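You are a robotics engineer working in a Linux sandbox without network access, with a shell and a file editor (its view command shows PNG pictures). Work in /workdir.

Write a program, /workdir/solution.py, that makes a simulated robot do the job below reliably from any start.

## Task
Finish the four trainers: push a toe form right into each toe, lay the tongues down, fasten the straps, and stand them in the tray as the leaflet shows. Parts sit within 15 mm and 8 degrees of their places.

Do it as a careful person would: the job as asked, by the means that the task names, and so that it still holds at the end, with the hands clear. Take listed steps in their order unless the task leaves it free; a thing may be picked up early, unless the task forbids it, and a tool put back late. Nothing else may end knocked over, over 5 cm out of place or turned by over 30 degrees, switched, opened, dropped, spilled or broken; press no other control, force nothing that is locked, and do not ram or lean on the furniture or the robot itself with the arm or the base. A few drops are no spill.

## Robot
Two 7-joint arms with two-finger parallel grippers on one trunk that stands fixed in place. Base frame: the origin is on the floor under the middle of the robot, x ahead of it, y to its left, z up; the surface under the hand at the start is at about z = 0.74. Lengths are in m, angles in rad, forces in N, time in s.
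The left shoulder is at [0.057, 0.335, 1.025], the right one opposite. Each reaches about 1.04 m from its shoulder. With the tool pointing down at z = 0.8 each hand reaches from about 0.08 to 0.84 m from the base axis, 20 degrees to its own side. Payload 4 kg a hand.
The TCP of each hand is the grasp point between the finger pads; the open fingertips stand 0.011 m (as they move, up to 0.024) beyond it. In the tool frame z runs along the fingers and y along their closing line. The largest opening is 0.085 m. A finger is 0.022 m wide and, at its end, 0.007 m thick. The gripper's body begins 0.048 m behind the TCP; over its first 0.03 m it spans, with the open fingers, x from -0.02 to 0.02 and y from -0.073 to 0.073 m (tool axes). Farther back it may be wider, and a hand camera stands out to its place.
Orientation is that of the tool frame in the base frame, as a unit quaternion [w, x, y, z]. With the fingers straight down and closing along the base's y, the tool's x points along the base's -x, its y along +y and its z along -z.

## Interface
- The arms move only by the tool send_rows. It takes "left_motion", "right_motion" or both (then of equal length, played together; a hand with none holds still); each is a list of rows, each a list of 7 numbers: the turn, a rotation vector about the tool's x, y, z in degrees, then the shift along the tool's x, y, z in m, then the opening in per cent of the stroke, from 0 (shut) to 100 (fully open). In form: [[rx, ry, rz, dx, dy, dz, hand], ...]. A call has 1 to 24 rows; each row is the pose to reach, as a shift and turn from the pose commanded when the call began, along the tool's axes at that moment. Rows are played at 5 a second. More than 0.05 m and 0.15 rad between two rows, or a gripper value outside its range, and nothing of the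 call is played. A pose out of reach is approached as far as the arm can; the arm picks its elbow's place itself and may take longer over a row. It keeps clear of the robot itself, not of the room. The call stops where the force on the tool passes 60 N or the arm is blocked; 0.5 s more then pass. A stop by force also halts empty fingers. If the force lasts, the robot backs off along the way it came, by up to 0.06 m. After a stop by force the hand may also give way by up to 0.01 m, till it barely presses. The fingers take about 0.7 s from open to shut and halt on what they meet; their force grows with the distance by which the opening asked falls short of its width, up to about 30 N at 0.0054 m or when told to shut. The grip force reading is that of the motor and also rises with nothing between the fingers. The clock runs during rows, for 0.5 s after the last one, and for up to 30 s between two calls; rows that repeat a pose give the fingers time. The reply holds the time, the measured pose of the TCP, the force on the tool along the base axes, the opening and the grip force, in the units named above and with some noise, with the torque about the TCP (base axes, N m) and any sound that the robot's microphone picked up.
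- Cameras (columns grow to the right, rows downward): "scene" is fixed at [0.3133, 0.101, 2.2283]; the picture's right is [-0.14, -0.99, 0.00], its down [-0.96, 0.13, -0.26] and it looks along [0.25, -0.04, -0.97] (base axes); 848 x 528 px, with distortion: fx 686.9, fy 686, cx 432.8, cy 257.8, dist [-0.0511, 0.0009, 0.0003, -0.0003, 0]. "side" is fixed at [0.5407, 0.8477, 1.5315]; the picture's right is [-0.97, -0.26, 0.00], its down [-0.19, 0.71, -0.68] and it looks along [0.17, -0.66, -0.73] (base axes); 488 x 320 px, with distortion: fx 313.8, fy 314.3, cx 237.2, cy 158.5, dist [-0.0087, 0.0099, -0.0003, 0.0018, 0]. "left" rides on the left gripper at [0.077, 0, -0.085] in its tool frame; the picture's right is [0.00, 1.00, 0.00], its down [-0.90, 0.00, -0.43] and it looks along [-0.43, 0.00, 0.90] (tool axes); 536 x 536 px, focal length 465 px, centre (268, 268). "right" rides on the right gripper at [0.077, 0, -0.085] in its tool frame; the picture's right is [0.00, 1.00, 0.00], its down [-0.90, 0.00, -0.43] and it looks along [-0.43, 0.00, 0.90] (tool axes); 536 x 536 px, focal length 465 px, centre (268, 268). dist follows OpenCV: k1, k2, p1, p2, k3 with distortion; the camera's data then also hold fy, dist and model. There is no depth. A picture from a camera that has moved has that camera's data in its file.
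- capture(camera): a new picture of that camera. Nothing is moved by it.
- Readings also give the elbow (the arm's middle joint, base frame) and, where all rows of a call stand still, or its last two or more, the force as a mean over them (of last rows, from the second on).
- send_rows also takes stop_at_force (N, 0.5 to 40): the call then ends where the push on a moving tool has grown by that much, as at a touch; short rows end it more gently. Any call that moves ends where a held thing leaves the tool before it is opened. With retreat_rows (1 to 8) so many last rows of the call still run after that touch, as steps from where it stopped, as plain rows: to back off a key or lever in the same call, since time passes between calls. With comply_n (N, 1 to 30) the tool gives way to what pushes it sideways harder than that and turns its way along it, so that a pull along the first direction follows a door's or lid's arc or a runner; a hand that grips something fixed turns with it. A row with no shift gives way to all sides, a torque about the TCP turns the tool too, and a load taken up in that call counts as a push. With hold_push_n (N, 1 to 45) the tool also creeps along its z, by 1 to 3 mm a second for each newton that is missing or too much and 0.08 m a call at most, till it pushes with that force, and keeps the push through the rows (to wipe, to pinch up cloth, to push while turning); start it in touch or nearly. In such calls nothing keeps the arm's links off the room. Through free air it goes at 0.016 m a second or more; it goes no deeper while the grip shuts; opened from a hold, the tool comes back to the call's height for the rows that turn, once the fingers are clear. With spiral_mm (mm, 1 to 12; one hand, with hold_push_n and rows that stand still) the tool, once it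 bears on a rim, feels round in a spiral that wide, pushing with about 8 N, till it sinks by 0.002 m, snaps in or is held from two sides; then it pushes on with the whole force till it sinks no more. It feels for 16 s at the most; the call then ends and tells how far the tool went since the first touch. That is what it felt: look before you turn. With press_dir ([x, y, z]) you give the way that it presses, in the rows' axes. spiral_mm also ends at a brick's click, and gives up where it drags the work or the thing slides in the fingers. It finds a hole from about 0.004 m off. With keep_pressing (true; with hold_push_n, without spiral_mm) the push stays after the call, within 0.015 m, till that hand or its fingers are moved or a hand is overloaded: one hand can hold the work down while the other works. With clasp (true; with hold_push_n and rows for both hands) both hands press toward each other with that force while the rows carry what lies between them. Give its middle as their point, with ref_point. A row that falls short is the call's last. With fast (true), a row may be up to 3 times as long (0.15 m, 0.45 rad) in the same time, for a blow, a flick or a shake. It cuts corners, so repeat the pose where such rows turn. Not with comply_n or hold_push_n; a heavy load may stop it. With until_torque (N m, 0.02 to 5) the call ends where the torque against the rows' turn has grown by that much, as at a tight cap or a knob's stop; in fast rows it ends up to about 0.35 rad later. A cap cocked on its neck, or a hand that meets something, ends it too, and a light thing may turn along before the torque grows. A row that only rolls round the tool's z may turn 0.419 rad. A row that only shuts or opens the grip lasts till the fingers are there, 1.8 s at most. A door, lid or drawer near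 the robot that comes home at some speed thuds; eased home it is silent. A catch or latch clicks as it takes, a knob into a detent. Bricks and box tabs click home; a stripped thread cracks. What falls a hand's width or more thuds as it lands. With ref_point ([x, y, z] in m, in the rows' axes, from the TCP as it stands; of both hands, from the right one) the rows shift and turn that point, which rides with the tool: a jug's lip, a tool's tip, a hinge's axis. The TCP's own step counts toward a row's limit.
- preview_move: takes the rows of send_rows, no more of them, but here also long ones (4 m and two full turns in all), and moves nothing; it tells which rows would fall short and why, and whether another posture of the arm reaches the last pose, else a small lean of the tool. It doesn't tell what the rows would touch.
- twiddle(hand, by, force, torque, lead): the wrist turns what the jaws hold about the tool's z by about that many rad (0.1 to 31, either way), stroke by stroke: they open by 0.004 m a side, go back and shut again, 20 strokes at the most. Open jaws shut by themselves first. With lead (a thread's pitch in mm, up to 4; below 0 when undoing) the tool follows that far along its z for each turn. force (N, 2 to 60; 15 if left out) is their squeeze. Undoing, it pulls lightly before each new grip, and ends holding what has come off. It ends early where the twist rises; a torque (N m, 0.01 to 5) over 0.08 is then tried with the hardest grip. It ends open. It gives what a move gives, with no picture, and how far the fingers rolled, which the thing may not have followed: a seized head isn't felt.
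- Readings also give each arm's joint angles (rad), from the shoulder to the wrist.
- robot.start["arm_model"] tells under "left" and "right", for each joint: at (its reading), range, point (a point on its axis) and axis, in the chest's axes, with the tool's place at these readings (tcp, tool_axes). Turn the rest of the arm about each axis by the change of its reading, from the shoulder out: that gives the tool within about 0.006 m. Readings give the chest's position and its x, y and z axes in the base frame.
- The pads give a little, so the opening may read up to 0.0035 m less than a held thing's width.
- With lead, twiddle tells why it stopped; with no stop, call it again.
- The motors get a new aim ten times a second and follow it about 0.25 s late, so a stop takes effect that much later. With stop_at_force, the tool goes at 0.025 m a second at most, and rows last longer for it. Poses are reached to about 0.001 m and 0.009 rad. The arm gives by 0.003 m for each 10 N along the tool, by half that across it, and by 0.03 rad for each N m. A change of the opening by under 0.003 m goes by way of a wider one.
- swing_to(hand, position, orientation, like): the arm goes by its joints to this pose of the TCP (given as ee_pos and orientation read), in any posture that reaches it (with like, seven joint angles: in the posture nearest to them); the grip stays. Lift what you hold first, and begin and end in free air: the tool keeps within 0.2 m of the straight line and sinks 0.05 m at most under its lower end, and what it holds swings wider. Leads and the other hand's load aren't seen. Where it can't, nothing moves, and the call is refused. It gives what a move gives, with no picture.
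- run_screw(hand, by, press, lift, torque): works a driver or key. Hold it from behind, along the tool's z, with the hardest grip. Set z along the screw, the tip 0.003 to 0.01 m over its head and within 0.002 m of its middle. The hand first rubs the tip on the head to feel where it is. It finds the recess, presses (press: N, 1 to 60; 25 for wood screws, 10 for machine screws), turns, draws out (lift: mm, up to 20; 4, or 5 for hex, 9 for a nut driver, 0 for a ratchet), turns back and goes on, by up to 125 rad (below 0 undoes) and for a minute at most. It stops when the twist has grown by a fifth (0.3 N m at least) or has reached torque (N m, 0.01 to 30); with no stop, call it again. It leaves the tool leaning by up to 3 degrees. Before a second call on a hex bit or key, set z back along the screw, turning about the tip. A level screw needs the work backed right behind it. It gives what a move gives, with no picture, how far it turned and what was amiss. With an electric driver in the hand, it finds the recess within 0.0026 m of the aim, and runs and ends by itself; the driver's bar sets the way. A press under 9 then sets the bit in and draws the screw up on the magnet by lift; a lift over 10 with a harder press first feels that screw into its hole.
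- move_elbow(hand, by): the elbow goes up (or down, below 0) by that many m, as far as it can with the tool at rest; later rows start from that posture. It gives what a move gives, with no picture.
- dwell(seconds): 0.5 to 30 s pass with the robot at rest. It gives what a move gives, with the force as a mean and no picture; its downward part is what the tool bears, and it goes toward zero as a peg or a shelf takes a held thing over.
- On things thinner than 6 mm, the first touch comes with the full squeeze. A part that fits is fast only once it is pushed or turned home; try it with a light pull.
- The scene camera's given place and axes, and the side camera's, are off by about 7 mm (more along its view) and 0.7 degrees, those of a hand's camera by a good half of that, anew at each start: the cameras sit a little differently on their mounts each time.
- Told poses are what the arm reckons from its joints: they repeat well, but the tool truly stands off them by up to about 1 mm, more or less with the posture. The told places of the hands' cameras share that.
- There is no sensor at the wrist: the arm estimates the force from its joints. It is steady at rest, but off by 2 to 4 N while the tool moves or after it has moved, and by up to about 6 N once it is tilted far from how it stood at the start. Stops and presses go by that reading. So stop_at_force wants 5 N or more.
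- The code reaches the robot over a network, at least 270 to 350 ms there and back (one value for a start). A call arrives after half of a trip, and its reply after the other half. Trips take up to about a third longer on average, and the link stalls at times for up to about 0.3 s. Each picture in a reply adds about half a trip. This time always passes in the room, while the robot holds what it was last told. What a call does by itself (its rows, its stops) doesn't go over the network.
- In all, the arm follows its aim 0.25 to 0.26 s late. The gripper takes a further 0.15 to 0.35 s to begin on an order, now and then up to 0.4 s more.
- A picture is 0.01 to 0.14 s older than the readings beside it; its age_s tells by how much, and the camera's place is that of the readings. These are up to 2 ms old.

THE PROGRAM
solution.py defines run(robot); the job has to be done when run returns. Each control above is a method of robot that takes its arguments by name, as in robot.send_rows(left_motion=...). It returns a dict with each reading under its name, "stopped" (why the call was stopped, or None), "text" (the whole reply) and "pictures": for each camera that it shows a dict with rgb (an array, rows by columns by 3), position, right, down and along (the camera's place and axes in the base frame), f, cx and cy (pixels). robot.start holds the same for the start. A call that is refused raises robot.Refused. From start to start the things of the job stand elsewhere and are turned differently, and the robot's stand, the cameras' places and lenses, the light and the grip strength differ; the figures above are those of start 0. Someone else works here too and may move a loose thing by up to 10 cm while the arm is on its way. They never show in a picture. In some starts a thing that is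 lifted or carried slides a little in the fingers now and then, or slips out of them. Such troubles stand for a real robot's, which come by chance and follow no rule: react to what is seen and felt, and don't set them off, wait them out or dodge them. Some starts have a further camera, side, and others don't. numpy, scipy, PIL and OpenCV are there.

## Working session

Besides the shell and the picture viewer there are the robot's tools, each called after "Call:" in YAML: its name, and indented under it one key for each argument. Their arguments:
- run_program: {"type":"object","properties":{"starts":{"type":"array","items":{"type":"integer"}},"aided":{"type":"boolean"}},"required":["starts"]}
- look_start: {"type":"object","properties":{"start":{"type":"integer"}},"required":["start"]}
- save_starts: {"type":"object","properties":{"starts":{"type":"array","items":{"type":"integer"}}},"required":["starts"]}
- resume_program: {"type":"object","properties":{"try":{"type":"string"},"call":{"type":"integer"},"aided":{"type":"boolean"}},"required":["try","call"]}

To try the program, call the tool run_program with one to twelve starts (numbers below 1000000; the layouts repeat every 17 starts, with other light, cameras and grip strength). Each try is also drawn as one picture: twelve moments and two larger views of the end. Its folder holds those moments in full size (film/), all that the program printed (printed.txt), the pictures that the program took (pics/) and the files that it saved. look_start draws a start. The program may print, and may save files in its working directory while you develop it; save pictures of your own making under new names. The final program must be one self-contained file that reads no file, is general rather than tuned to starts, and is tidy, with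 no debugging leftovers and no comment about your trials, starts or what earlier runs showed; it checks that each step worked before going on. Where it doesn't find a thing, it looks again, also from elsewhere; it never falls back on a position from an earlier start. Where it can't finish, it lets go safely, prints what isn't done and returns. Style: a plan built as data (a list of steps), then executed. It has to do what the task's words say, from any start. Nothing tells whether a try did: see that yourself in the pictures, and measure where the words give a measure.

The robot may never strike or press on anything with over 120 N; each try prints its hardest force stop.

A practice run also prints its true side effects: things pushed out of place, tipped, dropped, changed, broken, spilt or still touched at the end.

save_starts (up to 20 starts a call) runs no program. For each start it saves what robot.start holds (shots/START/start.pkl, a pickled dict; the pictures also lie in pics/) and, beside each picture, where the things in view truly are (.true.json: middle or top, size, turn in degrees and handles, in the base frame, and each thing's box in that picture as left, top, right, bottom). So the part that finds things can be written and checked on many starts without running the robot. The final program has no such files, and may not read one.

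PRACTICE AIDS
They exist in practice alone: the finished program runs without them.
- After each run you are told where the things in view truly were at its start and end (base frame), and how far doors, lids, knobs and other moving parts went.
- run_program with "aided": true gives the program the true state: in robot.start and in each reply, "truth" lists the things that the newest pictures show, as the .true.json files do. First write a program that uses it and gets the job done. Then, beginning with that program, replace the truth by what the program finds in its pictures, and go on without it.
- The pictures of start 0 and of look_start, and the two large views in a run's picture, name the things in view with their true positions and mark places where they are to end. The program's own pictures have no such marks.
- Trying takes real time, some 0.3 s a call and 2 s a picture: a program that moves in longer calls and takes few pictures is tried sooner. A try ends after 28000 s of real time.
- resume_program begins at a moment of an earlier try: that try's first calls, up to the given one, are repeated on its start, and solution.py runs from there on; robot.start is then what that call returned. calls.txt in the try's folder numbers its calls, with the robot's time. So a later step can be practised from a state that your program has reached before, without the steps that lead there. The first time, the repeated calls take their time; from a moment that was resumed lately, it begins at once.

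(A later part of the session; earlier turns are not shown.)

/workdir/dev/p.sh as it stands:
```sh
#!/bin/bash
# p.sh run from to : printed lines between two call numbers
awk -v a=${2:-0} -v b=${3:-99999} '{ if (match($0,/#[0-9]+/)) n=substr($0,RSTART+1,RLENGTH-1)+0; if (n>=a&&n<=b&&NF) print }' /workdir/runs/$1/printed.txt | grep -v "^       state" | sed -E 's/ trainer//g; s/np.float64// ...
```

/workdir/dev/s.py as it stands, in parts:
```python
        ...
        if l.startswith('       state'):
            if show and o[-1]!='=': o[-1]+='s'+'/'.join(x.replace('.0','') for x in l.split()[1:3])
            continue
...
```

Call:
run_program:
  starts: [189,190,191,192,193,194,195,196,197,198]
  aided: true

```text
start 189: the program ran to its end; ended at 1413 s after 606 calls; force stops 0; side effects: none; picture: runs/051_start189/film.png
truly, at the start (base frame, m): pair tray middle [0.651, 0.089, 0.752], turned -91.0 degrees; blue left trainer middle [0.661, 0.386, 0.793], turned -87.0 degrees; toe form middle [0.848, 0.585, 0.76], turned -87.0 degrees; blue right trainer middle [0.646, 0.547, 0.793], turned -110.0 degrees; toe form middle [0.845, 0.326, 0.76], turned 178.0 degrees; green left trainer middle [0.655, -0.377, 0.793], turned -68.0 degrees; toe form middle [0.85, -0.162, 0.76], turned -3.0 degrees; green right trainer middle [0.637, -0.209, 0.793], turned -97.0 degrees; toe form middle [0.969, -0.263, 0.76], turned -88.0 degrees; green right strap end middle [0.65, -0.133, 0.88], turned to 68.8 degrees (shut 0.0, open 70.0); green right inner collar middle [0.606, -0.177, 0.812], turned to -0.0 degrees (shut 0.0, open 28.0); green right outer collar middle [0.599, -0.234, 0.812], turned to -0.0 degrees (shut 0.0, open 28.0); green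 right tongue middle [0.661, -0.213, 0.845], turned to 60.0 degrees (shut 0.0, open 75.0); green right strap middle [0.647, -0.15, 0.824], turned to 86.0 degrees (shut 0.0, open 88.0); green left outer collar middle [0.612, -0.363, 0.812], turned to -0.0 degrees (shut 0.0, open 28.0); green left tongue middle [0.677, -0.367, 0.845], turned to 60.0 degrees (shut 0.0, open 75.0)
truly, at the end (base frame, m): pair tray middle [0.651, 0.089, 0.752], turned -91.0 degrees; blue left trainer middle [0.65, 0.246, 0.798], turned -91.0 degrees; toe form middle [0.703, 0.143, 0.788], turned -94.0 degrees; blue right trainer middle [0.653, 0.143, 0.798], turned -91.0 degrees; toe form middle [0.701, 0.244, 0.788], turned -89.0 degrees; green left trainer middle [0.648, 0.037, 0.798], turned -91.0 degrees; toe form middle [0.697, -0.064, 0.788], turned -93.0 degrees; green right trainer middle [0.647, -0.065, 0.798], turned -91.0 degrees; toe form middle [0.699, 0.036, 0.788], turned -89.0 degrees; blue left outer collar middle [0.616, 0.275, 0.817], turned to -0.0 degrees (shut 0.0, open 28.0); blue left inner collar middle [0.615, 0.219, 0.817], turned to -0.0 degrees (shut 0.0, open 28.0); blue left tongue middle [0.645, 0.247, 0.825], turned to -0.0 degrees (shut 0.0, open 75.0); blue left strap middle [0.652, 0.229, 0.83], turned to -0.0 degrees (shut 0.0, open 88.0); blue left strap end middle [0.653, 0.278, 0.816], turned to -0.0 degrees (shut 0.0, open 70.0); blue right inner collar middle [0.618, 0.171, 0.817], turned to -0.0 degrees (shut 0.0, open 28.0); blue right strap middle [0.656, 0.16, 0.83], turned to -0.0 degrees (shut 0.0, open 88.0)
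truly, parts that move: green right strap end turns from 0 (shut) to 70 (open) degrees: 68.8 at the start, -0 to 69.5 on the way, -0 at the end; green right inner collar turns from 0 (shut) to 28 (open) degrees: -0 at the start, -0 to 12 on the way, -0 at the end; green right outer collar turns from 0 (shut) to 28 (open) degrees: -0 at the start, -0 to 11.8 on the way, -0 at the end; green right tongue turns from 0 (shut) to 75 (open) degrees: 60 at the start, -0 to 62 on the way, -0 at the end; green right strap turns from 0 (shut) to 88 (open) degrees: 86 at the start, -0 to 86.9 on the way, -0 at the end; green left outer collar turns from 0 (shut) to 28 (open) degrees: -0 at the start, -0 to 9.8 on the way, -0 at the end; green left tongue turns from 0 (shut) to 75 (open) degrees: 60 at the start, -0 to 62 on the way, -0 at the end; green left strap end turns from 0 (shut) to 70 (open) degrees: 68.8 at the start, -0 to 69.1 on the way, -0 at the end
; cpu 98

start 190: the program ran to its end; ended at 1293 s after 537 calls; force stops 0; side effects: none; picture: runs/051_start190/film.png
truly, at the start (base frame, m): pair tray middle [0.661, 0.083, 0.752], turned -90.0 degrees; blue left trainer middle [0.648, 0.397, 0.793], turned -86.0 degrees; toe form middle [0.966, 0.453, 0.76], turned 133.0 degrees; blue right trainer middle [0.628, 0.585, 0.793], turned -73.0 degrees; toe form middle [0.891, 0.305, 0.76], turned -169.0 degrees; green left trainer middle [0.642, -0.363, 0.793], turned -97.0 degrees; toe form middle [0.851, -0.193, 0.76], turned -1.0 degrees; green right trainer middle [0.643, -0.199, 0.793], turned -94.0 degrees; toe form middle [0.886, -0.339, 0.76], turned 127.0 degrees; blue left strap end middle [0.657, 0.32, 0.88], turned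 to 68.8 degrees (shut 0.0, open 70.0); green right strap end middle [0.651, -0.122, 0.88], turned to 68.8 degrees (shut 0.0, open 70.0); green right outer collar middle [0.607, -0.226, 0.812], turned to -0.0 degrees (shut 0.0, open 28.0); green right tongue middle [0.667, -0.201, 0.845], turned to 60.0 degrees (shut 0.0, open 75.0); green right inner collar middle [0.61, -0.169, 0.812], turned to -0.0 degrees (shut 0.0, open 28.0); blue left inner collar middle [0.616, 0.367, 0.812], turned to -0.0 degrees (shut 0.0, open 28.0); blue left strap middle [0.655, 0.338, 0.824], turned to 86.0 degrees (shut 0.0, open 88.0)
truly, at the end (base frame, m): pair tray middle [0.661, 0.083, 0.752], turned -90.0 degrees; blue left trainer middle [0.659, 0.237, 0.798], turned -90.0 degrees; toe form middle [0.713, 0.136, 0.788], turned -92.0 degrees; blue right trainer middle [0.662, 0.135, 0.798], turned -90.0 degrees; toe form middle [0.71, 0.236, 0.788], turned -89.0 degrees; green left trainer middle [0.661, 0.028, 0.798], turned -90.0 degrees; toe form middle [0.713, -0.071, 0.788], turned -92.0 degrees; green right trainer middle [0.662, -0.073, 0.798], turned -90.0 degrees; toe form middle [0.711, 0.028, 0.788], turned -88.0 degrees; blue left outer collar middle [0.624, 0.266, 0.817], turned to -0.0 degrees (shut 0.0, open 28.0); blue left inner collar middle [0.624, 0.21, 0.817], turned to -0.0 degrees (shut 0.0, open 28.0); blue left tongue middle [0.654, 0.238, 0.825], turned to -0.0 degrees (shut 0.0, open 75.0); blue left strap end middle [0.662, 0.27, 0.816], turned to -0.0 degrees (shut 0.0, open 70.0); blue left strap middle [0.662, 0.22, 0.83], turned to -0.0 degrees (shut 0.0, open 88.0); blue right inner collar middle [0.627, 0.163, 0.817], turned to -0.0 degrees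 (shut 0.0, open 28.0); blue right strap middle [0.664, 0.152, 0.83], turned to -0.0 degrees (shut 0.0, open 88.0)
truly, parts that move: blue left strap end turns from 0 (shut) to 70 (open) degrees: 68.8 at the start, -0 to 69.5 on the way, -0 at the end; green right strap end turns from 0 (shut) to 70 (open) degrees: 68.8 at the start, -0 to 69.2 on the way, -0 at the end; green right outer collar turns from 0 (shut) to 28 (open) degrees: -0 at the start, -0 to 11 on the way, -0 at the end; green right tongue turns from 0 (shut) to 75 (open) degrees: 60 at the start, -0 to 65.1 on the way, -0 at the end; green right inner collar turns from 0 (shut) to 28 (open) degrees: -0 at the start, -0 to 12.6 on the way, -0 at the end; blue left inner collar turns from 0 (shut) to 28 (open) degrees: -0 at the start, -0 to 12.6 on the way, -0 at the end; blue left strap turns from 0 (shut) to 88 (open) degrees: 86 at the start, -0 to 86.9 on the way, -0 at the end; blue left tongue turns from 0 (shut) to 75 (open) degrees: 60 at the start, -0 to 62.1 on the way, -0 at the end
; cpu 86

start 191: the program ran to its end; ended at 1675 s after 692 calls; force stops 0; side effects: none; picture: runs/051_start191/film.png
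truly, at the start (base frame, m): pair tray middle [0.692, 0.079, 0.752], turned -89.0 degrees; blue left trainer middle [0.701, 0.37, 0.793], turned -88.0 degrees; toe form middle [0.997, 0.506, 0.76], turned -60.0 degrees; blue right trainer middle [0.686, 0.579, 0.793], turned -35.0 degrees; toe form middle [0.877, 0.318, 0.76], turned 177.0 degrees; green left trainer middle [0.719, -0.328, 0.793], turned -88.0 degrees; toe form middle [0.889, -0.22, 0.76], turned -4.0 degrees; green right trainer middle [0.692, -0.217, 0.793], turned -88.0 degrees; toe form middle [0.937, -0.386, 0.76], turned 119.0 degrees; blue left strap end middle [0.707, 0.293, 0.88], turned to 68.8 degrees (shut 0.0, open 70.0); blue left inner collar middle [0.667, 0.341, 0.812], turned to -0.0 degrees (shut 0.0, open 28.0); blue left strap middle [0.706, 0.311, 0.824], turned to 86.0 degrees (shut 0.0, open 88.0); blue left outer collar middle [0.665, 0.398, 0.812], turned to -0.0 degrees (shut 0.0, open 28.0); blue left tongue middle [0.725, 0.372, 0.845], turned to 60.0 degrees (shut 0.0, open 75.0); green right strap end middle [0.693, -0.139, 0.88], turned to 68.8 degrees (shut 0.0, open 70.0); green right inner collar middle [0.657, -0.19, 0.812], turned to -0.0 degrees (shut 0.0, open 28.0)
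truly, at the end (base frame, m): pair tray middle [0.692, 0.079, 0.752], turned -89.0 degrees; blue left trainer middle [0.694, 0.235, 0.798], turned -89.0 degrees; toe form middle [0.743, 0.137, 0.788], turned -92.0 degrees; blue right trainer middle [0.692, 0.136, 0.798], turned -90.0 degrees; toe form middle [0.745, 0.235, 0.788], turned -88.0 degrees; green left trainer middle [0.691, 0.026, 0.798], turned -90.0 degrees; toe form middle [0.743, 0.023, 0.788], turned -90.0 degrees; green right trainer middle [0.691, -0.076, 0.798], turned -90.0 degrees; toe form middle [0.744, -0.073, 0.788], turned -88.0 degrees; blue left outer collar middle [0.659, 0.264, 0.817], turned to -0.0 degrees (shut 0.0, open 28.0); blue left inner collar middle [0.66, 0.207, 0.817], turned to -0.0 degrees (shut 0.0, open 28.0); blue left tongue middle [0.689, 0.236, 0.825], turned to -0.0 degrees (shut 0.0, open 75.0); blue left strap end middle [0.697, 0.267, 0.816], turned to -0.0 degrees (shut 0.0, open 70.0); blue left strap middle [0.697, 0.218, 0.83], turned to -0.0 degrees (shut 0.0, open 88.0); blue right inner collar middle [0.657, 0.163, 0.817], turned to -0.0 degrees (shut 0.0, open 28.0); blue right strap middle [0.695, 0.153, 0.83], turned to -0.0 degrees (shut 0.0, open 88.0)
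truly, parts that move: blue left strap end turns from 0 (shut) to 70 (open) degrees: 68.8 at the start, -0 to 69.5 on the way, -0 at the end; blue left inner collar turns from 0 (shut) to 28 (open) degrees: -0 at the start, -0 to 11.4 on the way, -0 at the end; blue left strap turns from 0 (shut) to 88 (open) degrees: 86 at the start, -0 to 86.8 on the way, -0 at the end; blue left outer collar turns from 0 (shut) to 28 (open) degrees: -0 at the start, -0 to 10.3 on the way, -0 at the end; blue left tongue turns from 0 (shut) to 75 (open) degrees: 60 at the start, -0 to 62 on the way, -0 at the end; green right strap end turns from 0 (shut) to 70 (open) degrees: 68.8 at the start, -0 to 70.4 on the way, -0 at the end; green right inner collar turns from 0 (shut) to 28 (open) degrees: -0 at the start, -0 to 12.9 on the way, -0 at the end; green left strap end turns from 0 (shut) to 70 (open) degrees: 68.8 at the start, -0 to 69.3 on the way, -0 at the end
 cpu 126

start 192: the program ran to its end; ended at 1672 s after 688 calls; force stops 0; side effects: none; picture: runs/051_start192/film.png
truly, at the start (base frame, m): pair tray middle [0.714, 0.081, 0.752], turned -89.0 degrees; blue left trainer middle [0.696, 0.362, 0.793], turned -86.0 degrees; toe form middle [0.977, 0.515, 0.76], turned -78.0 degrees; blue right trainer middle [0.679, 0.487, 0.793], turned -91.0 degrees; toe form middle [0.892, 0.302, 0.76], turned -179.0 degrees; green left trainer middle [0.697, -0.377, 0.793], turned -111.0 degrees; toe form middle [0.879, -0.202, 0.76], turned -4.0 degrees; green right trainer middle [0.688, -0.221, 0.793], turned -96.0 degrees; toe form middle [0.914, -0.356, 0.76], turned 147.0 degrees; blue left strap end middle [0.704, 0.286, 0.88], turned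 to 68.8 degrees (shut 0.0, open 70.0); blue left inner collar middle [0.663, 0.332, 0.812], turned to -0.0 degrees (shut 0.0, open 28.0); blue left strap middle [0.703, 0.303, 0.824], turned to 86.0 degrees (shut 0.0, open 88.0); blue left outer collar middle [0.659, 0.389, 0.812], turned to -0.0 degrees (shut 0.0, open 28.0); blue left tongue middle [0.719, 0.365, 0.845], turned to 60.0 degrees (shut 0.0, open 75.0); blue right outer collar middle [0.644, 0.459, 0.812], turned to -0.0 degrees (shut 0.0, open 28.0); blue right tongue middle [0.703, 0.486, 0.845], turned to 60.0 degrees (shut 0.0, open 75.0)
truly, at the end (base frame, m): pair tray middle [0.678, 0.074, 0.752], turned -82.0 degrees; blue left trainer middle [0.657, 0.229, 0.798], turned -82.0 degrees; toe form middle [0.722, 0.136, 0.788], turned -81.0 degrees; blue right trainer middle [0.671, 0.128, 0.798], turned -82.0 degrees; toe form middle [0.707, 0.235, 0.788], turned -81.0 degrees; green left trainer middle [0.684, 0.023, 0.798], turned -83.0 degrees; toe form middle [0.735, 0.028, 0.788], turned -82.0 degrees; green right trainer middle [0.699, -0.079, 0.798], turned -82.0 degrees; toe form middle [0.749, -0.07, 0.788], turned -84.0 degrees; blue left outer collar middle [0.618, 0.253, 0.817], turned to -0.0 degrees (shut 0.0, open 28.0); blue left tongue middle [0.652, 0.229, 0.825], turned to -0.0 degrees (shut 0.0, open 75.0); blue left strap end middle [0.655, 0.261, 0.816], turned to -0.0 degrees (shut 0.0, open 70.0); blue left inner collar middle [0.626, 0.197, 0.817], turned to -0.0 degrees (shut 0.0, open 28.0); blue left strap middle [0.662, 0.212, 0.83], turned to -0.0 degrees (shut 0.0, open 88.0); blue right inner collar middle [0.632, 0.15, 0.817], turned to -0.0 degrees (shut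 0.0, open 28.0); blue right strap middle [0.671, 0.145, 0.83], turned to -0.0 degrees (shut 0.0, open 88.0)
truly, parts that move: blue left strap end turns from 0 (shut) to 70 (open) degrees: 68.8 at the start, -0 to 69.6 on the way, -0 at the end; blue left inner collar turns from 0 (shut) to 28 (open) degrees: -0 at the start, -0 to 12.5 on the way, -0 at the end; blue left strap turns from 0 (shut) to 88 (open) degrees: 86 at the start, -0 to 87 on the way, -0 at the end; blue left outer collar turns from 0 (shut) to 28 (open) degrees: -0 at the start, -0 to 10.2 on the way, -0 at the end; blue left tongue turns from 0 (shut) to 75 (open) degrees: 60 at the start, -0 to 61.8 on the way, -0 at the end; blue right outer collar turns from 0 (shut) to 28 (open) degrees: -0 at the start, -0 to 10.7 on the way, -0 at the end; blue right tongue turns from 0 (shut) to 75 (open) degrees: 60 at the start, -0 to 61.1 on the way, -0 at the end; green left strap end turns from 0 (shut) to 70 (open) degrees: 68.8 at the start, -0 to 69.3 on the way, -0 at the end
 cpu 244

start 193: the program ran to its end; ended at 1584 s after 666 calls; force stops 0; side effects: none; picture: runs/051_start193/film.png
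truly, at the start (base frame, m): pair tray middle [0.71, 0.09, 0.752], turned -91.0 degrees; blue left trainer middle [0.698, 0.366, 0.793], turned -90.0 degrees; toe form middle [0.905, 0.494, 0.76], turned 179.0 degrees; blue right trainer middle [0.71, 0.529, 0.793], turned -77.0 degrees; toe form middle [0.893, 0.297, 0.76], turned 179.0 degrees; green left trainer middle [0.685, -0.331, 0.793], turned -94.0 degrees; toe form middle [0.903, -0.191, 0.76], turned -101.0 degrees; green right trainer middle [0.679, -0.201, 0.793], turned -95.0 degrees; toe form middle [0.969, -0.317, 0.76], turned -8.0 degrees; green right strap end middle [0.689, -0.124, 0.88], turned to 68.8 degrees (shut 0.0, open 70.0); green right inner collar middle [0.647, -0.17, 0.812], turned to -0.0 degrees (shut 0.0, open 28.0); green right outer collar middle [0.642, -0.226, 0.812], turned to -0.0 degrees (shut 0.0, open 28.0); green right tongue middle [0.702, -0.203, 0.845], turned to 60.0 degrees (shut 0.0, open 75.0); green right strap middle [0.687, -0.142, 0.824], turned to 86.0 degrees (shut 0.0, open 88.0); green left outer collar middle [0.652, -0.3, 0.812], turned to -0.0 degrees (shut 0.0, open 28.0); blue left strap end middle [0.702, 0.288, 0.88], turned to 68.8 degrees (shut 0.0, open 70.0)
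truly, at the end (base frame, m): pair tray middle [0.71, 0.09, 0.752], turned -91.0 degrees; blue left trainer middle [0.713, 0.245, 0.798], turned -91.0 degrees; toe form middle [0.76, 0.143, 0.788], turned -93.0 degrees; blue right trainer middle [0.709, 0.143, 0.798], turned -91.0 degrees; toe form middle [0.764, 0.242, 0.788], turned -90.0 degrees; green left trainer middle [0.709, 0.037, 0.798], turned -91.0 degrees; toe form middle [0.76, 0.034, 0.788], turned -91.0 degrees; green right trainer middle [0.708, -0.065, 0.798], turned -91.0 degrees; toe form middle [0.759, -0.064, 0.788], turned -93.0 degrees; blue left outer collar middle [0.679, 0.275, 0.817], turned to -0.0 degrees (shut 0.0, open 28.0); blue left inner collar middle [0.678, 0.218, 0.817], turned to -0.0 degrees (shut 0.0, open 28.0); blue left tongue middle [0.709, 0.246, 0.825], turned to -0.0 degrees (shut 0.0, open 75.0); blue left strap middle [0.715, 0.228, 0.83], turned to -0.0 degrees (shut 0.0, open 88.0); blue left strap end middle [0.717, 0.277, 0.816], turned to -0.0 degrees (shut 0.0, open 70.0); blue right inner collar middle [0.675, 0.171, 0.817], turned to -0.0 degrees (shut 0.0, open 28.0); blue right strap middle [0.712, 0.16, 0.83], turned to -0.0 degrees (shut 0.0, open 88.0)
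truly, parts that move: green right strap end turns from 0 (shut) to 70 (open) degrees: 68.8 at the start, -0 to 69.2 on the way, -0 at the end; green right inner collar turns from 0 (shut) to 28 (open) degrees: -0 at the start, -0 to 12 on the way, -0 at the end; green right outer collar turns from 0 (shut) to 28 (open) degrees: -0 at the start, -0 to 10 on the way, -0 at the end; green right tongue turns from 0 (shut) to 75 (open) degrees: 60 at the start, -0 to 65 on the way, -0 at the end; green right strap turns from 0 (shut) to 88 (open) degrees: 86 at the start, -0 to 86.5 on the way, -0 at the end; green left outer collar turns from 0 (shut) to 28 (open) degrees: -0 at the start, -0 to 10 on the way, -0 at the end; blue left strap end turns from 0 (shut) to 70 (open) degrees: 68.8 at the start, -0 to 69.1 on the way, -0 at the end; blue left inner collar turns from 0 (shut) to 28 (open) degrees: -0 at the start, -0 to 12.5 on the way, -0 at the end
 cpu 114

start 194: the program ran to its end; ended at 1611 s after 645 calls; force stops 0; side effects: none; picture: runs/051_start194/film.png
truly, at the start (base frame, m): pair tray middle [0.702, 0.077, 0.752], turned 92.0 degrees; blue left trainer middle [0.713, 0.369, 0.793], turned -86.0 degrees; toe form middle [1.005, 0.399, 0.76], turned -76.0 degrees; blue right trainer middle [0.698, 0.489, 0.793], turned -90.0 degrees; toe form middle [0.883, 0.368, 0.76], turned -179.0 degrees; green left trainer middle [0.673, -0.352, 0.793], turned -89.0 degrees; toe form middle [0.957, -0.19, 0.76], turned -85.0 degrees; green right trainer middle [0.706, -0.227, 0.793], turned -89.0 degrees; toe form middle [0.894, -0.353, 0.76], turned 23.0 degrees; blue left strap end middle [0.722, 0.292, 0.88], turned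 to 68.8 degrees (shut 0.0, open 70.0); blue left inner collar middle [0.681, 0.338, 0.812], turned to -0.0 degrees (shut 0.0, open 28.0); blue left outer collar middle [0.677, 0.395, 0.812], turned to -0.0 degrees (shut 0.0, open 28.0); blue left strap middle [0.721, 0.31, 0.824], turned to 86.0 degrees (shut 0.0, open 88.0); blue left tongue middle [0.737, 0.371, 0.845], turned to 60.0 degrees (shut 0.0, open 75.0); blue right outer collar middle [0.663, 0.46, 0.812], turned to -0.0 degrees (shut 0.0, open 28.0); green right strap end middle [0.708, -0.15, 0.88], turned to 68.8 degrees (shut 0.0, open 70.0)
truly, at the end (base frame, m): pair tray middle [0.702, 0.077, 0.752], turned 92.0 degrees; blue left trainer middle [0.709, -0.077, 0.798], turned 92.0 degrees; toe form middle [0.653, 0.023, 0.788], turned 89.0 degrees; blue right trainer middle [0.704, 0.025, 0.798], turned 91.0 degrees; toe form middle [0.659, -0.076, 0.788], turned 93.0 degrees; green left trainer middle [0.701, 0.131, 0.798], turned 91.0 degrees; green right trainer middle [0.697, 0.233, 0.798], turned 92.0 degrees; toe form middle [0.646, 0.229, 0.788], turned 92.0 degrees; green right strap end middle [0.693, 0.265, 0.816], turned to -0.0 degrees (shut 0.0, open 70.0); green right strap middle [0.695, 0.216, 0.83], turned to -0.0 degrees (shut 0.0, open 88.0); green right tongue middle [0.701, 0.234, 0.825], turned to -0.0 degrees (shut 0.0, open 75.0); green right outer collar middle [0.73, 0.264, 0.817], turned to -0.0 degrees (shut 0.0, open 28.0); green left strap middle [0.698, 0.148, 0.83], turned to -0.0 degrees (shut 0.0, open 88.0); green right inner collar middle [0.733, 0.207, 0.817], turned to -0.0 degrees (shut 0.0, open 28.0); green left tongue middle [0.705, 0.13, 0.825],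 turned to -0.0 degrees (shut 0.0, open 75.0); green left inner collar middle [0.735, 0.159, 0.817], turned to -0.0 degrees (shut 0.0, open 28.0)
truly, parts that move: blue left strap end turns from 0 (shut) to 70 (open) degrees: 68.8 at the start, -0 to 69.3 on the way, -0 at the end; blue left inner collar turns from 0 (shut) to 28 (open) degrees: -0 at the start, -0 to 11.8 on the way, -0 at the end; blue left outer collar turns from 0 (shut) to 28 (open) degrees: -0 at the start, -0 to 9.9 on the way, -0 at the end; blue left strap turns from 0 (shut) to 88 (open) degrees: 86 at the start, -0 to 86.6 on the way, -0 at the end; blue left tongue turns from 0 (shut) to 75 (open) degrees: 60 at the start, -0 to 62.6 on the way, -0 at the end; blue right outer collar turns from 0 (shut) to 28 (open) degrees: -0 at the start, -0 to 10.4 on the way, -0 at the end; green right strap end turns from 0 (shut) to 70 (open) degrees: 68.8 at the start, -0 to 69.4 on the way, -0 at the end; blue right tongue turns from 0 (shut) to 75 (open) degrees: 60 at the start, -0 to 61.5 on the way, -0 at the end
 cpu 122

start 195: the program ran to its end; ended at 1389 s after 568 calls; force stops 0; side effects: none; picture: runs/051_start195/film.png
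truly, at the start (base frame, m): pair tray middle [0.717, 0.08, 0.752], turned -92.0 degrees; blue left trainer middle [0.679, 0.372, 0.793], turned -91.0 degrees; toe form middle [0.894, 0.493, 0.76], turned 103.0 degrees; blue right trainer middle [0.672, 0.544, 0.793], turned -49.0 degrees; toe form middle [0.949, 0.351, 0.76], turned 174.0 degrees; green left trainer middle [0.7, -0.359, 0.793], turned -67.0 degrees; toe form middle [0.9, -0.123, 0.76], turned -2.0 degrees; green right trainer middle [0.676, -0.2, 0.793], turned -92.0 degrees; toe form middle [0.965, -0.365, 0.76], turned -101.0 degrees; green right strap end middle [0.681, -0.123, 0.88], turned to 68.8 degrees (shut 0.0, open 70.0); green right inner collar middle [0.642, -0.171, 0.812], turned to -0.0 degrees (shut 0.0, open 28.0); green right strap middle [0.68, -0.141, 0.824], turned to 86.0 degrees (shut 0.0, open 88.0); blue left strap end middle [0.68, 0.295, 0.88], turned to 68.8 degrees (shut 0.0, open 70.0); green right outer collar middle [0.64, -0.228, 0.812], turned to -0.0 degrees (shut 0.0, open 28.0); green right tongue middle [0.699, -0.201, 0.845], turned to 60.0 degrees (shut 0.0, open 75.0); blue left inner collar middle [0.644, 0.345, 0.812], turned to -0.0 degrees (shut 0.0, open 28.0)
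truly, at the end (base frame, m): pair tray middle [0.717, 0.08, 0.752], turned -92.0 degrees; blue left trainer middle [0.721, 0.236, 0.798], turned -92.0 degrees; toe form middle [0.772, 0.234, 0.788], turned -90.0 degrees; blue right trainer middle [0.717, 0.133, 0.798], turned -92.0 degrees; toe form middle [0.767, 0.131, 0.788], turned -92.0 degrees; green left trainer middle [0.715, 0.027, 0.798], turned -91.0 degrees; toe form middle [0.762, -0.075, 0.788], turned -93.0 degrees; green right trainer middle [0.711, -0.075, 0.798], turned -92.0 degrees; toe form middle [0.766, 0.025, 0.788], turned -89.0 degrees; blue left outer collar middle [0.687, 0.266, 0.817], turned to -0.0 degrees (shut 0.0, open 28.0); blue left inner collar middle [0.686, 0.209, 0.817], turned to -0.0 degrees (shut 0.0, open 28.0); blue left tongue middle [0.716, 0.237, 0.825], turned to -0.0 degrees (shut 0.0, open 75.0); blue left strap end middle [0.725, 0.268, 0.816], turned to -0.0 degrees (shut 0.0, open 70.0); blue left strap middle [0.723, 0.219, 0.83], turned to -0.0 degrees (shut 0.0, open 88.0); blue right inner collar middle [0.683, 0.161, 0.817], turned to -0.0 degrees (shut 0.0, open 28.0); blue right strap middle [0.72, 0.15, 0.83], turned to -0.0 degrees (shut 0.0, open 88.0)
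truly, parts that move: green right strap end turns from 0 (shut) to 70 (open) degrees: 68.8 at the start, -0 to 69.6 on the way, -0 at the end; green right inner collar turns from 0 (shut) to 28 (open) degrees: -0 at the start, -0 to 10.4 on the way, -0 at the end; green right strap turns from 0 (shut) to 88 (open) degrees: 86 at the start, -0 to 87 on the way, -0 at the end; blue left strap end turns from 0 (shut) to 70 (open) degrees: 68.8 at the start, -0 to 69.3 on the way, -0 at the end; green right outer collar turns from 0 (shut) to 28 (open) degrees: -0 at the start, -0 to 11.3 on the way, -0 at the end; green right tongue turns from 0 (shut) to 75 (open) degrees: 60 at the start, -0 to 61.6 on the way, -0 at the end; blue left inner collar turns from 0 (shut) to 28 (open) degrees: -0 at the start, -0 to 11.5 on the way, -0 at the end; blue left strap turns from 0 (shut) to 88 (open) degrees: 86 at the start, -0 to 86.7 on the way, -0 at the end
; cpu 98

start 196: the program ran to its end; ended at 1416 s after 584 calls; force stops 0; side effects: none; picture: runs/051_start196/film.png
truly, at the start (base frame, m): pair tray middle [0.641, 0.069, 0.752], turned -90.0 degrees; blue left trainer middle [0.656, 0.365, 0.793], turned -93.0 degrees; toe form middle [0.895, 0.553, 0.76], turned 80.0 degrees; blue right trainer middle [0.644, 0.607, 0.793], turned -24.0 degrees; toe form middle [0.844, 0.324, 0.76], turned 177.0 degrees; green left trainer middle [0.653, -0.353, 0.793], turned -104.0 degrees; toe form middle [0.848, -0.148, 0.76], turned 4.0 degrees; green right trainer middle [0.65, -0.212, 0.793], turned -86.0 degrees; toe form middle [0.84, -0.378, 0.76], turned -3.0 degrees; green right strap end middle [0.648, -0.135, 0.88], turned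 to 68.8 degrees (shut 0.0, open 70.0); green right inner collar middle [0.613, -0.187, 0.812], turned to -0.0 degrees (shut 0.0, open 28.0); green right strap middle [0.649, -0.153, 0.824], turned to 86.0 degrees (shut 0.0, open 88.0); green right outer collar middle [0.617, -0.244, 0.812], turned to -0.0 degrees (shut 0.0, open 28.0); green right tongue middle [0.674, -0.212, 0.845], turned to 60.0 degrees (shut 0.0, open 75.0); green left outer collar middle [0.626, -0.316, 0.812], turned to -0.0 degrees (shut 0.0, open 28.0); blue left strap end middle [0.655, 0.287, 0.88], turned to 68.8 degrees (shut 0.0, open 70.0)
truly, at the end (base frame, m): pair tray middle [0.641, 0.069, 0.752], turned -90.0 degrees; blue left trainer middle [0.641, 0.224, 0.798], turned -90.0 degrees; toe form middle [0.692, 0.124, 0.788], turned -92.0 degrees; blue right trainer middle [0.641, 0.122, 0.798], turned -90.0 degrees; toe form middle [0.692, 0.221, 0.788], turned -90.0 degrees; green left trainer middle [0.639, 0.016, 0.798], turned -90.0 degrees; toe form middle [0.69, 0.014, 0.788], turned -88.0 degrees; green right trainer middle [0.64, -0.086, 0.798], turned -90.0 degrees; toe form middle [0.691, -0.085, 0.788], turned -91.0 degrees; blue left outer collar middle [0.607, 0.253, 0.817], turned to -0.0 degrees (shut 0.0, open 28.0); blue left tongue middle [0.636, 0.225, 0.825], turned to -0.0 degrees (shut 0.0, open 75.0); blue left inner collar middle [0.606, 0.196, 0.817], turned to -0.0 degrees (shut 0.0, open 28.0); blue left strap end middle [0.644, 0.256, 0.816], turned to -0.0 degrees (shut 0.0, open 70.0); blue left strap middle [0.644, 0.207, 0.83], turned to -0.0 degrees (shut 0.0, open 88.0); blue right inner collar middle [0.606, 0.15, 0.817], turned to -0.0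 degrees (shut 0.0, open 28.0); blue right strap middle [0.644, 0.139, 0.83], turned to -0.0 degrees (shut 0.0, open 88.0)
truly, parts that move: green right strap end turns from 0 (shut) to 70 (open) degrees: 68.8 at the start, -0 to 69.1 on the way, -0 at the end; green right inner collar turns from 0 (shut) to 28 (open) degrees: -0 at the start, -0 to 11.1 on the way, -0 at the end; green right strap turns from 0 (shut) to 88 (open) degrees: 86 at the start, -0 to 86.4 on the way, -0 at the end; green right outer collar turns from 0 (shut) to 28 (open) degrees: -0 at the start, -0 to 11 on the way, -0 at the end; green right tongue turns from 0 (shut) to 75 (open) degrees: 60 at the start, -0 to 63 on the way, -0 at the end; green left outer collar turns from 0 (shut) to 28 (open) degrees: -0 at the start, -0 to 9.9 on the way, -0 at the end; blue left strap end turns from 0 (shut) to 70 (open) degrees: 68.8 at the start, -0 to 70.2 on the way, -0 at the end; blue left inner collar turns from 0 (shut) to 28 (open) degrees: -0 at the start, -0 to 11.1 on the way, -0 at the end
 cpu 120

start 197: the program ran to its end; ended at 1607 s after 677 calls; force stops 0; side effects: none; picture: runs/051_start197/film.png
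truly, at the start (base frame, m): pair tray middle [0.713, 0.081, 0.752], turned -89.0 degrees; blue left trainer middle [0.696, 0.372, 0.793], turned -92.0 degrees; toe form middle [0.929, 0.509, 0.76], turned 112.0 degrees; blue right trainer middle [0.694, 0.566, 0.793], turned -4.0 degrees; toe form middle [0.895, 0.356, 0.76], turned -178.0 degrees; green left trainer middle [0.697, -0.374, 0.793], turned -80.0 degrees; toe form middle [0.893, -0.19, 0.76], turned 3.0 degrees; green right trainer middle [0.701, -0.232, 0.793], turned -93.0 degrees; toe form middle [0.952, -0.299, 0.76], turned 88.0 degrees; blue right strap end middle [0.617, 0.574, 0.88], turned to 68.8 degrees (shut 0.0, open 70.0); green right strap end middle [0.708, -0.155, 0.88], turned to 68.8 degrees (shut 0.0, open 70.0); blue right strap middle [0.635, 0.572, 0.824], turned to 86.0 degrees (shut 0.0, open 88.0); green right inner collar middle [0.667, -0.203, 0.812], turned to -0.0 degrees (shut 0.0, open 28.0); green right strap middle [0.706, -0.173, 0.824], turned to 86.0 degrees (shut 0.0, open 88.0); green right outer collar middle [0.665, -0.26, 0.812], turned to -0.0 degrees (shut 0.0, open 28.0); blue right tongue middle [0.696, 0.589, 0.845], turned to 60.0 degrees (shut 0.0, open 75.0)
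truly, at the end (base frame, m): pair tray middle [0.713, 0.081, 0.752], turned -89.0 degrees; blue left trainer middle [0.711, 0.237, 0.798], turned -89.0 degrees; toe form middle [0.761, 0.138, 0.788], turned -92.0 degrees; blue right trainer middle [0.711, 0.135, 0.798], turned -89.0 degrees; toe form middle [0.762, 0.236, 0.788], turned -87.0 degrees; green left trainer middle [0.714, 0.029, 0.798], turned -89.0 degrees; toe form middle [0.767, -0.072, 0.788], turned -91.0 degrees; green right trainer middle [0.716, -0.074, 0.798], turned -90.0 degrees; toe form middle [0.764, 0.029, 0.788], turned -89.0 degrees; blue left outer collar middle [0.676, 0.266, 0.817], turned to -0.0 degrees (shut 0.0, open 28.0); blue left inner collar middle [0.677, 0.209, 0.817], turned to -0.0 degrees (shut 0.0, open 28.0); blue left tongue middle [0.707, 0.238, 0.825], turned to -0.0 degrees (shut 0.0, open 75.0); blue left strap end middle [0.714, 0.269, 0.816], turned to -0.0 degrees (shut 0.0, open 70.0); blue left strap middle [0.714, 0.22, 0.83], turned to -0.0 degrees (shut 0.0, open 88.0); blue right inner collar middle [0.676, 0.162, 0.817], turned to -0.0 degrees (shut 0.0, open 28.0); blue right strap middle [0.714, 0.152, 0.83], turned to -0.0 degrees (shut 0.0, open 88.0)
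truly, parts that move: blue right strap end turns from 0 (shut) to 70 (open) degrees: 68.8 at the start, -0 to 70.3 on the way, -0 at the end; green right strap end turns from 0 (shut) to 70 (open) degrees: 68.8 at the start, -0 to 69.6 on the way, -0 at the end; blue right strap turns from 0 (shut) to 88 (open) degrees: 86 at the start, -0 to 87.9 on the way, -0 at the end; green right inner collar turns from 0 (shut) to 28 (open) degrees: -0 at the start, -0 to 12.2 on the way, -0 at the end; green right strap turns from 0 (shut) to 88 (open) degrees: 86 at the start, -0 to 87 on the way, -0 at the end; green right outer collar turns from 0 (shut) to 28 (open) degrees: -0 at the start, -0 to 12 on the way, -0 at the end; blue right tongue turns from 0 (shut) to 75 (open) degrees: 60 at the start, -0 to 61.7 on the way, -0 at the end; green left outer collar turns from 0 (shut) to 28 (open) degrees: -0 at the start, -0 to 11.7 on the way, -0 at the end
 cpu 134

start 198: the program ran to its end; ended at 1375 s after 572 calls; force stops 0; side effects: none; picture: runs/051_start198/film.png
truly, at the start (base frame, m): pair tray middle [0.648, 0.071, 0.752], turned -90.0 degrees; blue left trainer middle [0.65, 0.363, 0.793], turned -88.0 degrees; toe form middle [0.874, 0.5, 0.76], turned 179.0 degrees; blue right trainer middle [0.638, 0.499, 0.793], turned -97.0 degrees; toe form middle [0.837, 0.295, 0.76], turned -168.0 degrees; green left trainer middle [0.636, -0.365, 0.793], turned -97.0 degrees; toe form middle [0.847, -0.214, 0.76], turned 13.0 degrees; green right trainer middle [0.646, -0.235, 0.793], turned -95.0 degrees; toe form middle [0.895, -0.39, 0.76], turned 179.0 degrees; green right strap end middle [0.655, -0.158, 0.88], turned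 to 68.8 degrees (shut 0.0, open 70.0); green right inner collar middle [0.613, -0.205, 0.812], turned to -0.0 degrees (shut 0.0, open 28.0); green right outer collar middle [0.609, -0.262, 0.812], turned to -0.0 degrees (shut 0.0, open 28.0); green right tongue middle [0.669, -0.238, 0.845], turned to 60.0 degrees (shut 0.0, open 75.0); green right strap middle [0.653, -0.176, 0.824], turned to 86.0 degrees (shut 0.0, open 88.0); green left outer collar middle [0.605, -0.332, 0.812], turned to -0.0 degrees (shut 0.0, open 28.0); green left tongue middle [0.66, -0.367, 0.845], turned to 60.0 degrees (shut 0.0, open 75.0)
truly, at the end (base frame, m): pair tray middle [0.648, 0.071, 0.752], turned -90.0 degrees; blue left trainer middle [0.649, 0.228, 0.798], turned -91.0 degrees; toe form middle [0.7, 0.226, 0.788], turned -88.0 degrees; blue right trainer middle [0.649, 0.124, 0.798], turned -91.0 degrees; toe form middle [0.7, 0.124, 0.788], turned -92.0 degrees; green left trainer middle [0.648, 0.02, 0.798], turned -90.0 degrees; toe form middle [0.699, 0.018, 0.788], turned -89.0 degrees; green right trainer middle [0.646, -0.081, 0.798], turned -90.0 degrees; toe form middle [0.697, -0.079, 0.788], turned -91.0 degrees; blue left outer collar middle [0.615, 0.258, 0.817], turned to -0.0 degrees (shut 0.0, open 28.0); blue left inner collar middle [0.614, 0.201, 0.817], turned to -0.0 degrees (shut 0.0, open 28.0); blue left tongue middle [0.645, 0.229, 0.825], turned to -0.0 degrees (shut 0.0, open 75.0); blue left strap end middle [0.653, 0.26, 0.816], turned to -0.0 degrees (shut 0.0, open 70.0); blue left strap middle [0.652, 0.211, 0.83], turned to -0.0 degrees (shut 0.0, open 88.0); blue right inner collar middle [0.615, 0.152, 0.817], turned to -0.0 degrees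 (shut 0.0, open 28.0); blue right strap middle [0.652, 0.141, 0.83], turned to -0.0 degrees (shut 0.0, open 88.0)
truly, parts that move: green right strap end turns from 0 (shut) to 70 (open) degrees: 68.8 at the start, -0 to 69.3 on the way, -0 at the end; green right inner collar turns from 0 (shut) to 28 (open) degrees: -0 at the start, -0 to 11.2 on the way, -0 at the end; green right outer collar turns from 0 (shut) to 28 (open) degrees: -0 at the start, -0 to 10.2 on the way, -0 at the end; green right tongue turns from 0 (shut) to 75 (open) degrees: 60 at the start, -0 to 63.2 on the way, -0 at the end; green right strap turns from 0 (shut) to 88 (open) degrees: 86 at the start, -0 to 86.6 on the way, -0 at the end; green left outer collar turns from 0 (shut) to 28 (open) degrees: -0 at the start, -0 to 10.1 on the way, -0 at the end; green left tongue turns from 0 (shut) to 75 (open) degrees: 60 at the start, -0 to 63.5 on the way, -0 at the end; green left strap end turns from 0 (shut) to 70 (open) degrees: 68.8 at the start, -0 to 69.2 on the way, -0 at the end
 cpu 105
```

```bash
cd /workdir && sed -i "s#o\[-1\]+='s'+'/'.join(x.replace('.0','') for x in l.split()\[1:3\])#pass#" dev/s.py && python3 dev/s.py 051 192 194 | cut -c1-230; for d in runs/051_*; do echo $d left $(grep -c "left the tool;.*\]$" $d/printed.txt) $(grep "trainer.*: " $d/printed.txt | grep -v "#" | sed 's/.*: //; s/;.*//' | cut -c1-30| sort | uniq -c | tr -s ' ' | tr '\n' ';'); done; grep -n "TRUE MOVE pair" -B4 runs/051_start192/printed.txt | cut -c1-150
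```

```text
== 192 
  #27 I:gl N P LEFT#62 (-8,1,57 t18 y1) U (18,1,42 t2 y0) U (52,-1,43 t1 y2) 
  #92 I:br P LEFT#101 ~ [held thing left tool; commanded pose is now meas] ?f (-29,0,66 t101 y98) X D ~ Mbr ~ ~ 
  #143 I:br D ~ P ~ LEFT#185 (-12,-0,57 t19 y1) U (-3,3,50 t17 y2) H (25,-1,42 t1 y5) U (52,0,43 t1 y2) 
  #224 I:gr N D t P ~ LEFT#276 (-3,-1,55 t16 y0) U (17,-3,42 t2 y-2) U (51,1,43 t1 y-2) 
  #306 I:bl N [form moved] 
  #317 I:bl N...x6 P ~ LEFT#432 (-8,0,57 t18 y-2) U (15,1,42 t2 y1) U (51,-1,43 t1 y1) T...x4 St t St...x4 Mgl Mgr t Mbr Mbl 
  END 688 calls 1672.1 s; cpu 244
== 194 
  #30 I:gl P LEFT#42 ~ LEFT#50 (-8,1,57 t18 y-1) U (22,2,42 t2 y0) U (52,-2,43 t1 y1) 
  #80 I:br D P LEFT#117 (-1,-2,54 t15 y0) U (23,-2,42 t2 y0) U (51,2,43 t1 y-2) 
  #147 I:gr N D D P LEFT#216 (-4,-1,55 t16 y0) U (18,-2,42 t2 y-7) U (51,1,43 t1 y-1) 
  #247 I:bl N N D D t P LEFT#329 (-1,2,54 t15 y1) U (7,4,46 t8 y3) S (42,0,43 t0 y3) S (50,-1,43 t1 y1) T T t T T t St...x4 t Mgr Mgr Mgl Mgl Mbl Mbl Mbr 
  END 645 calls 1611.1 s; cpu 122
runs/051_start189 left 3 1 the held thing left the tool;
runs/051_start190 left 4
runs/051_start191 left 4 2 the held thing left the tool;
runs/051_start192 left 5 1 the form is not where it was; 1 the held thing left the tool;
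runs/051_start193 left 4
runs/051_start194 left 5
runs/051_start195 left 1 1 the form is not where it was;
runs/051_start196 left 4
runs/051_start197 left 0
runs/051_start198 left 3
113-  #331 saw tray (0.713,0.083,1) err(-0.6,1.7,-0.1) z0.740 tilt0
114-  #333 saw blue left trainer (0.695,0.359,2) err(0.4,1.1,0.5) z0.740 tilt0 T/S [60.0, 86.1]
115-  #335 saw form (0.876,0.239,-73) err(-0.5,0.8,0.3) z0.740 tilt0
116-#335 t815 nudge_form form  -> (0.847,0.230,-73)[left cost 0.5 at [0.914 0.255 0.821] yaw -6 tilt 26 roll 0]
117:      #342 TRUE MOVE pair tray [0.714 0.081 0.752] -> [0.698 0.079 0.752] yaw -86.0 tilt 0
--
119-  #347 saw tray (0.697,0.081,4) err(-0.9,1.9,0.3) z0.740 tilt0
120-  #349 saw blue left trainer (0.695,0.359,2) err(-0.1,1.1,0.2) z0.740 tilt0 T/S [60.0, 86.1]
121-  #351 saw form (0.846,0.235,-87) err(-0.8,1.2,0.2) z0.740 tilt0
122-#351 t849 nudge_form form  -> (0.816,0.234,-87)[left cost 0.4 at [0.882 0.239 0.82 ] yaw -7 tilt 20 roll 0]
123:      #358 TRUE MOVE pair tray [0.698 0.079 0.752] -> [0.678 0.074 0.752] yaw -82.0 tilt 0
```

```bash
cd /workdir && W=150 dev/p.sh 051_start192 306 425 | grep -v "saw blue\|saw tray"; echo; W=150 dev/p.sh 051_start194 520 645 | grep "green left" | tail -5; python3 - <<'E'
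import pickle,glob
for f in sorted(glob.glob('/workdir/runs/051_start194/cap_*.pkl'))[-14::4]:
    print([(t['centre'],t['yaw']) for t in pickle.load(open(f,'rb'))['truth'] if t['name']=='toe form'])
E
```

```text
#306 t748 put_form_in blue left
 #308 saw form (0.891,0.303,-88) err(-1.0,1.3,0.9)
#308 t752 nudge_form form -> (0.874,0.297,-70)[left cost 0.6 at [0.929 0.357 0.82 ] yaw -2 tilt 32 roll 0]
 #312 TRUE MOVE toe form1 [0.892 0.302 0.76 ] -> [0.89 0.241 0.76 ] yaw -177.0 tilt 0
toe form in the blue left: the form is not where it was
#313 t763 recover
#317 t774 put_form_in blue left
 #319 saw form (0.890,0.242,-86) err(-0.3,1.5,0.8)
#319 t778 nudge_form form -> (0.873,0.236,-68)[left cost 0.6 at [0.917 0.297 0.821] yaw -6 tilt 26 roll 0]
 #326 TRUE MOVE toe form1 [0.89 0.241 0.76 ] -> [0.876 0.237 0.761] yaw -163.0 tilt 3
 #335 saw form (0.876,0.239,-73) err(-0.5,0.8,0.3)
#335 t815 nudge_form form -> (0.847,0.230,-73)[left cost 0.5 at [0.914 0.255 0.821] yaw -6 tilt 26 roll 0]
 #342 TRUE MOVE pair tray [0.714 0.081 0.752] -> [0.698 0.079 0.752] yaw -86.0 tilt 0
 #342 TRUE MOVE toe form1 [0.876 0.238 0.76 ] -> [0.847 0.234 0.76 ] yaw -177.0 tilt 0
 #351 saw form (0.846,0.235,-87) err(-0.8,1.2,0.2)
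#351 t849 nudge_form form -> (0.816,0.234,-87)[left cost 0.4 at [0.882 0.239 0.82 ] yaw -7 tilt 20 roll 0]
 #358 TRUE MOVE pair tray [0.698 0.079 0.752] -> [0.678 0.074 0.752] yaw -82.0 tilt 0
 #358 TRUE MOVE toe form1 [0.847 0.234 0.76 ] -> [0.818 0.232 0.76 ] yaw -173.0 tilt 0
 #367 saw form (0.817,0.233,-82) err(-0.9,1.3,0.7)
#367 t885 nudge_form form -> (0.821,0.204,-82)[left cost 3.7 at [0.801 0.312 0.834] yaw 18 tilt 14 roll 0]
 #374 TRUE MOVE toe form1 [0.818 0.232 0.76 ] -> [0.825 0.205 0.76 ] yaw -173.0 tilt 0
 #383 saw form (0.824,0.207,-83) err(-1.1,2.0,0.1)
#383 t948 nudge_form form -> (0.833,0.138,-83)[left cost 1.0 at [0.808 0.287 0.82 ] yaw -9 tilt 14 roll 0]
 #390 TRUE MOVE toe form1 [0.825 0.205 0.76 ] -> [0.84 0.139 0.76 ] yaw -167.0 tilt 0
 #399 saw form (0.839,0.141,-77) err(-1.0,1.7,0.4)
#399 t1014 nudge_form form -> (0.855,0.073,-77)[left cost 0.3 at [0.815 0.219 0.82 ] yaw -14 tilt 14 roll 0]
 #406 TRUE MOVE toe form1 [0.84 0.139 0.76 ] -> [0.861 0.077 0.76 ] yaw -159.0 tilt 0
 #413 saw form (0.860,0.078,-69) err(-0.7,1.2,0.0)
#413 t1061 insert_form form blue left [left cost 8.2 at [0.859 0.082 0.828] yaw -69 tilt 50 roll 0]
 INHAND #424 t1090 insert_form:1969 l [0.689 0.359 0.855] g47.6 F[0.2, 1.0, -0.4] inhand [ 1. -1. -0.] dtilt 13 dyaw -1

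 #556 saw green left (0.701,0.131,-178) err(-0.2,0.4,0.6) z0.745 tilt0 T/S [-0.0, -0.0] form [52. -1. 48.] t1 y1
 #613 saw green left (0.701,0.131,-179) err(-0.1,-0.3,0.0) z0.745 tilt0 T/S [-0.0, -0.0] form [52. -1. 48.] t1 y1
 #615 saw green left (0.701,0.131,-178) err(-0.2,0.1,0.6) z0.745 tilt0 T/S [-0.0, -0.0] form [52. -1. 48.] t1 y1
 #617 saw green left (0.701,0.131,-178) err(-0.1,-0.4,0.6) z0.745 tilt0 T/S [-0.0, -0.0] form [52. -1. 48.] t1 y1
 #619 saw green left (0.701,0.131,-178) err(-0.1,-0.4,0.6) z0.745 tilt0 T/S [-0.0, -0.0] form [52. -1. 48.] t1 y1
[([0.653, 0.023, 0.788], 89.0), ([0.659, -0.076, 0.788], 93.0), ([0.649, 0.131, 0.788], 92.0), ([0.646, 0.229, 0.788], 92.0)]
[([0.653, 0.023, 0.788], 89.0), ([0.659, -0.076, 0.788], 93.0), ([0.649, 0.131, 0.788], 92.0), ([0.646, 0.229, 0.788], 92.0)]
[([0.653, 0.023, 0.788], 89.0), ([0.659, -0.076, 0.788], 93.0), ([0.649, 0.131, 0.788], 92.0), ([0.646, 0.229, 0.788], 92.0)]
[([0.653, 0.023, 0.788], 89.0), ([0.659, -0.076, 0.788], 93.0), ([0.649, 0.131, 0.788], 92.0), ([0.646, 0.229, 0.788], 92.0)]
```

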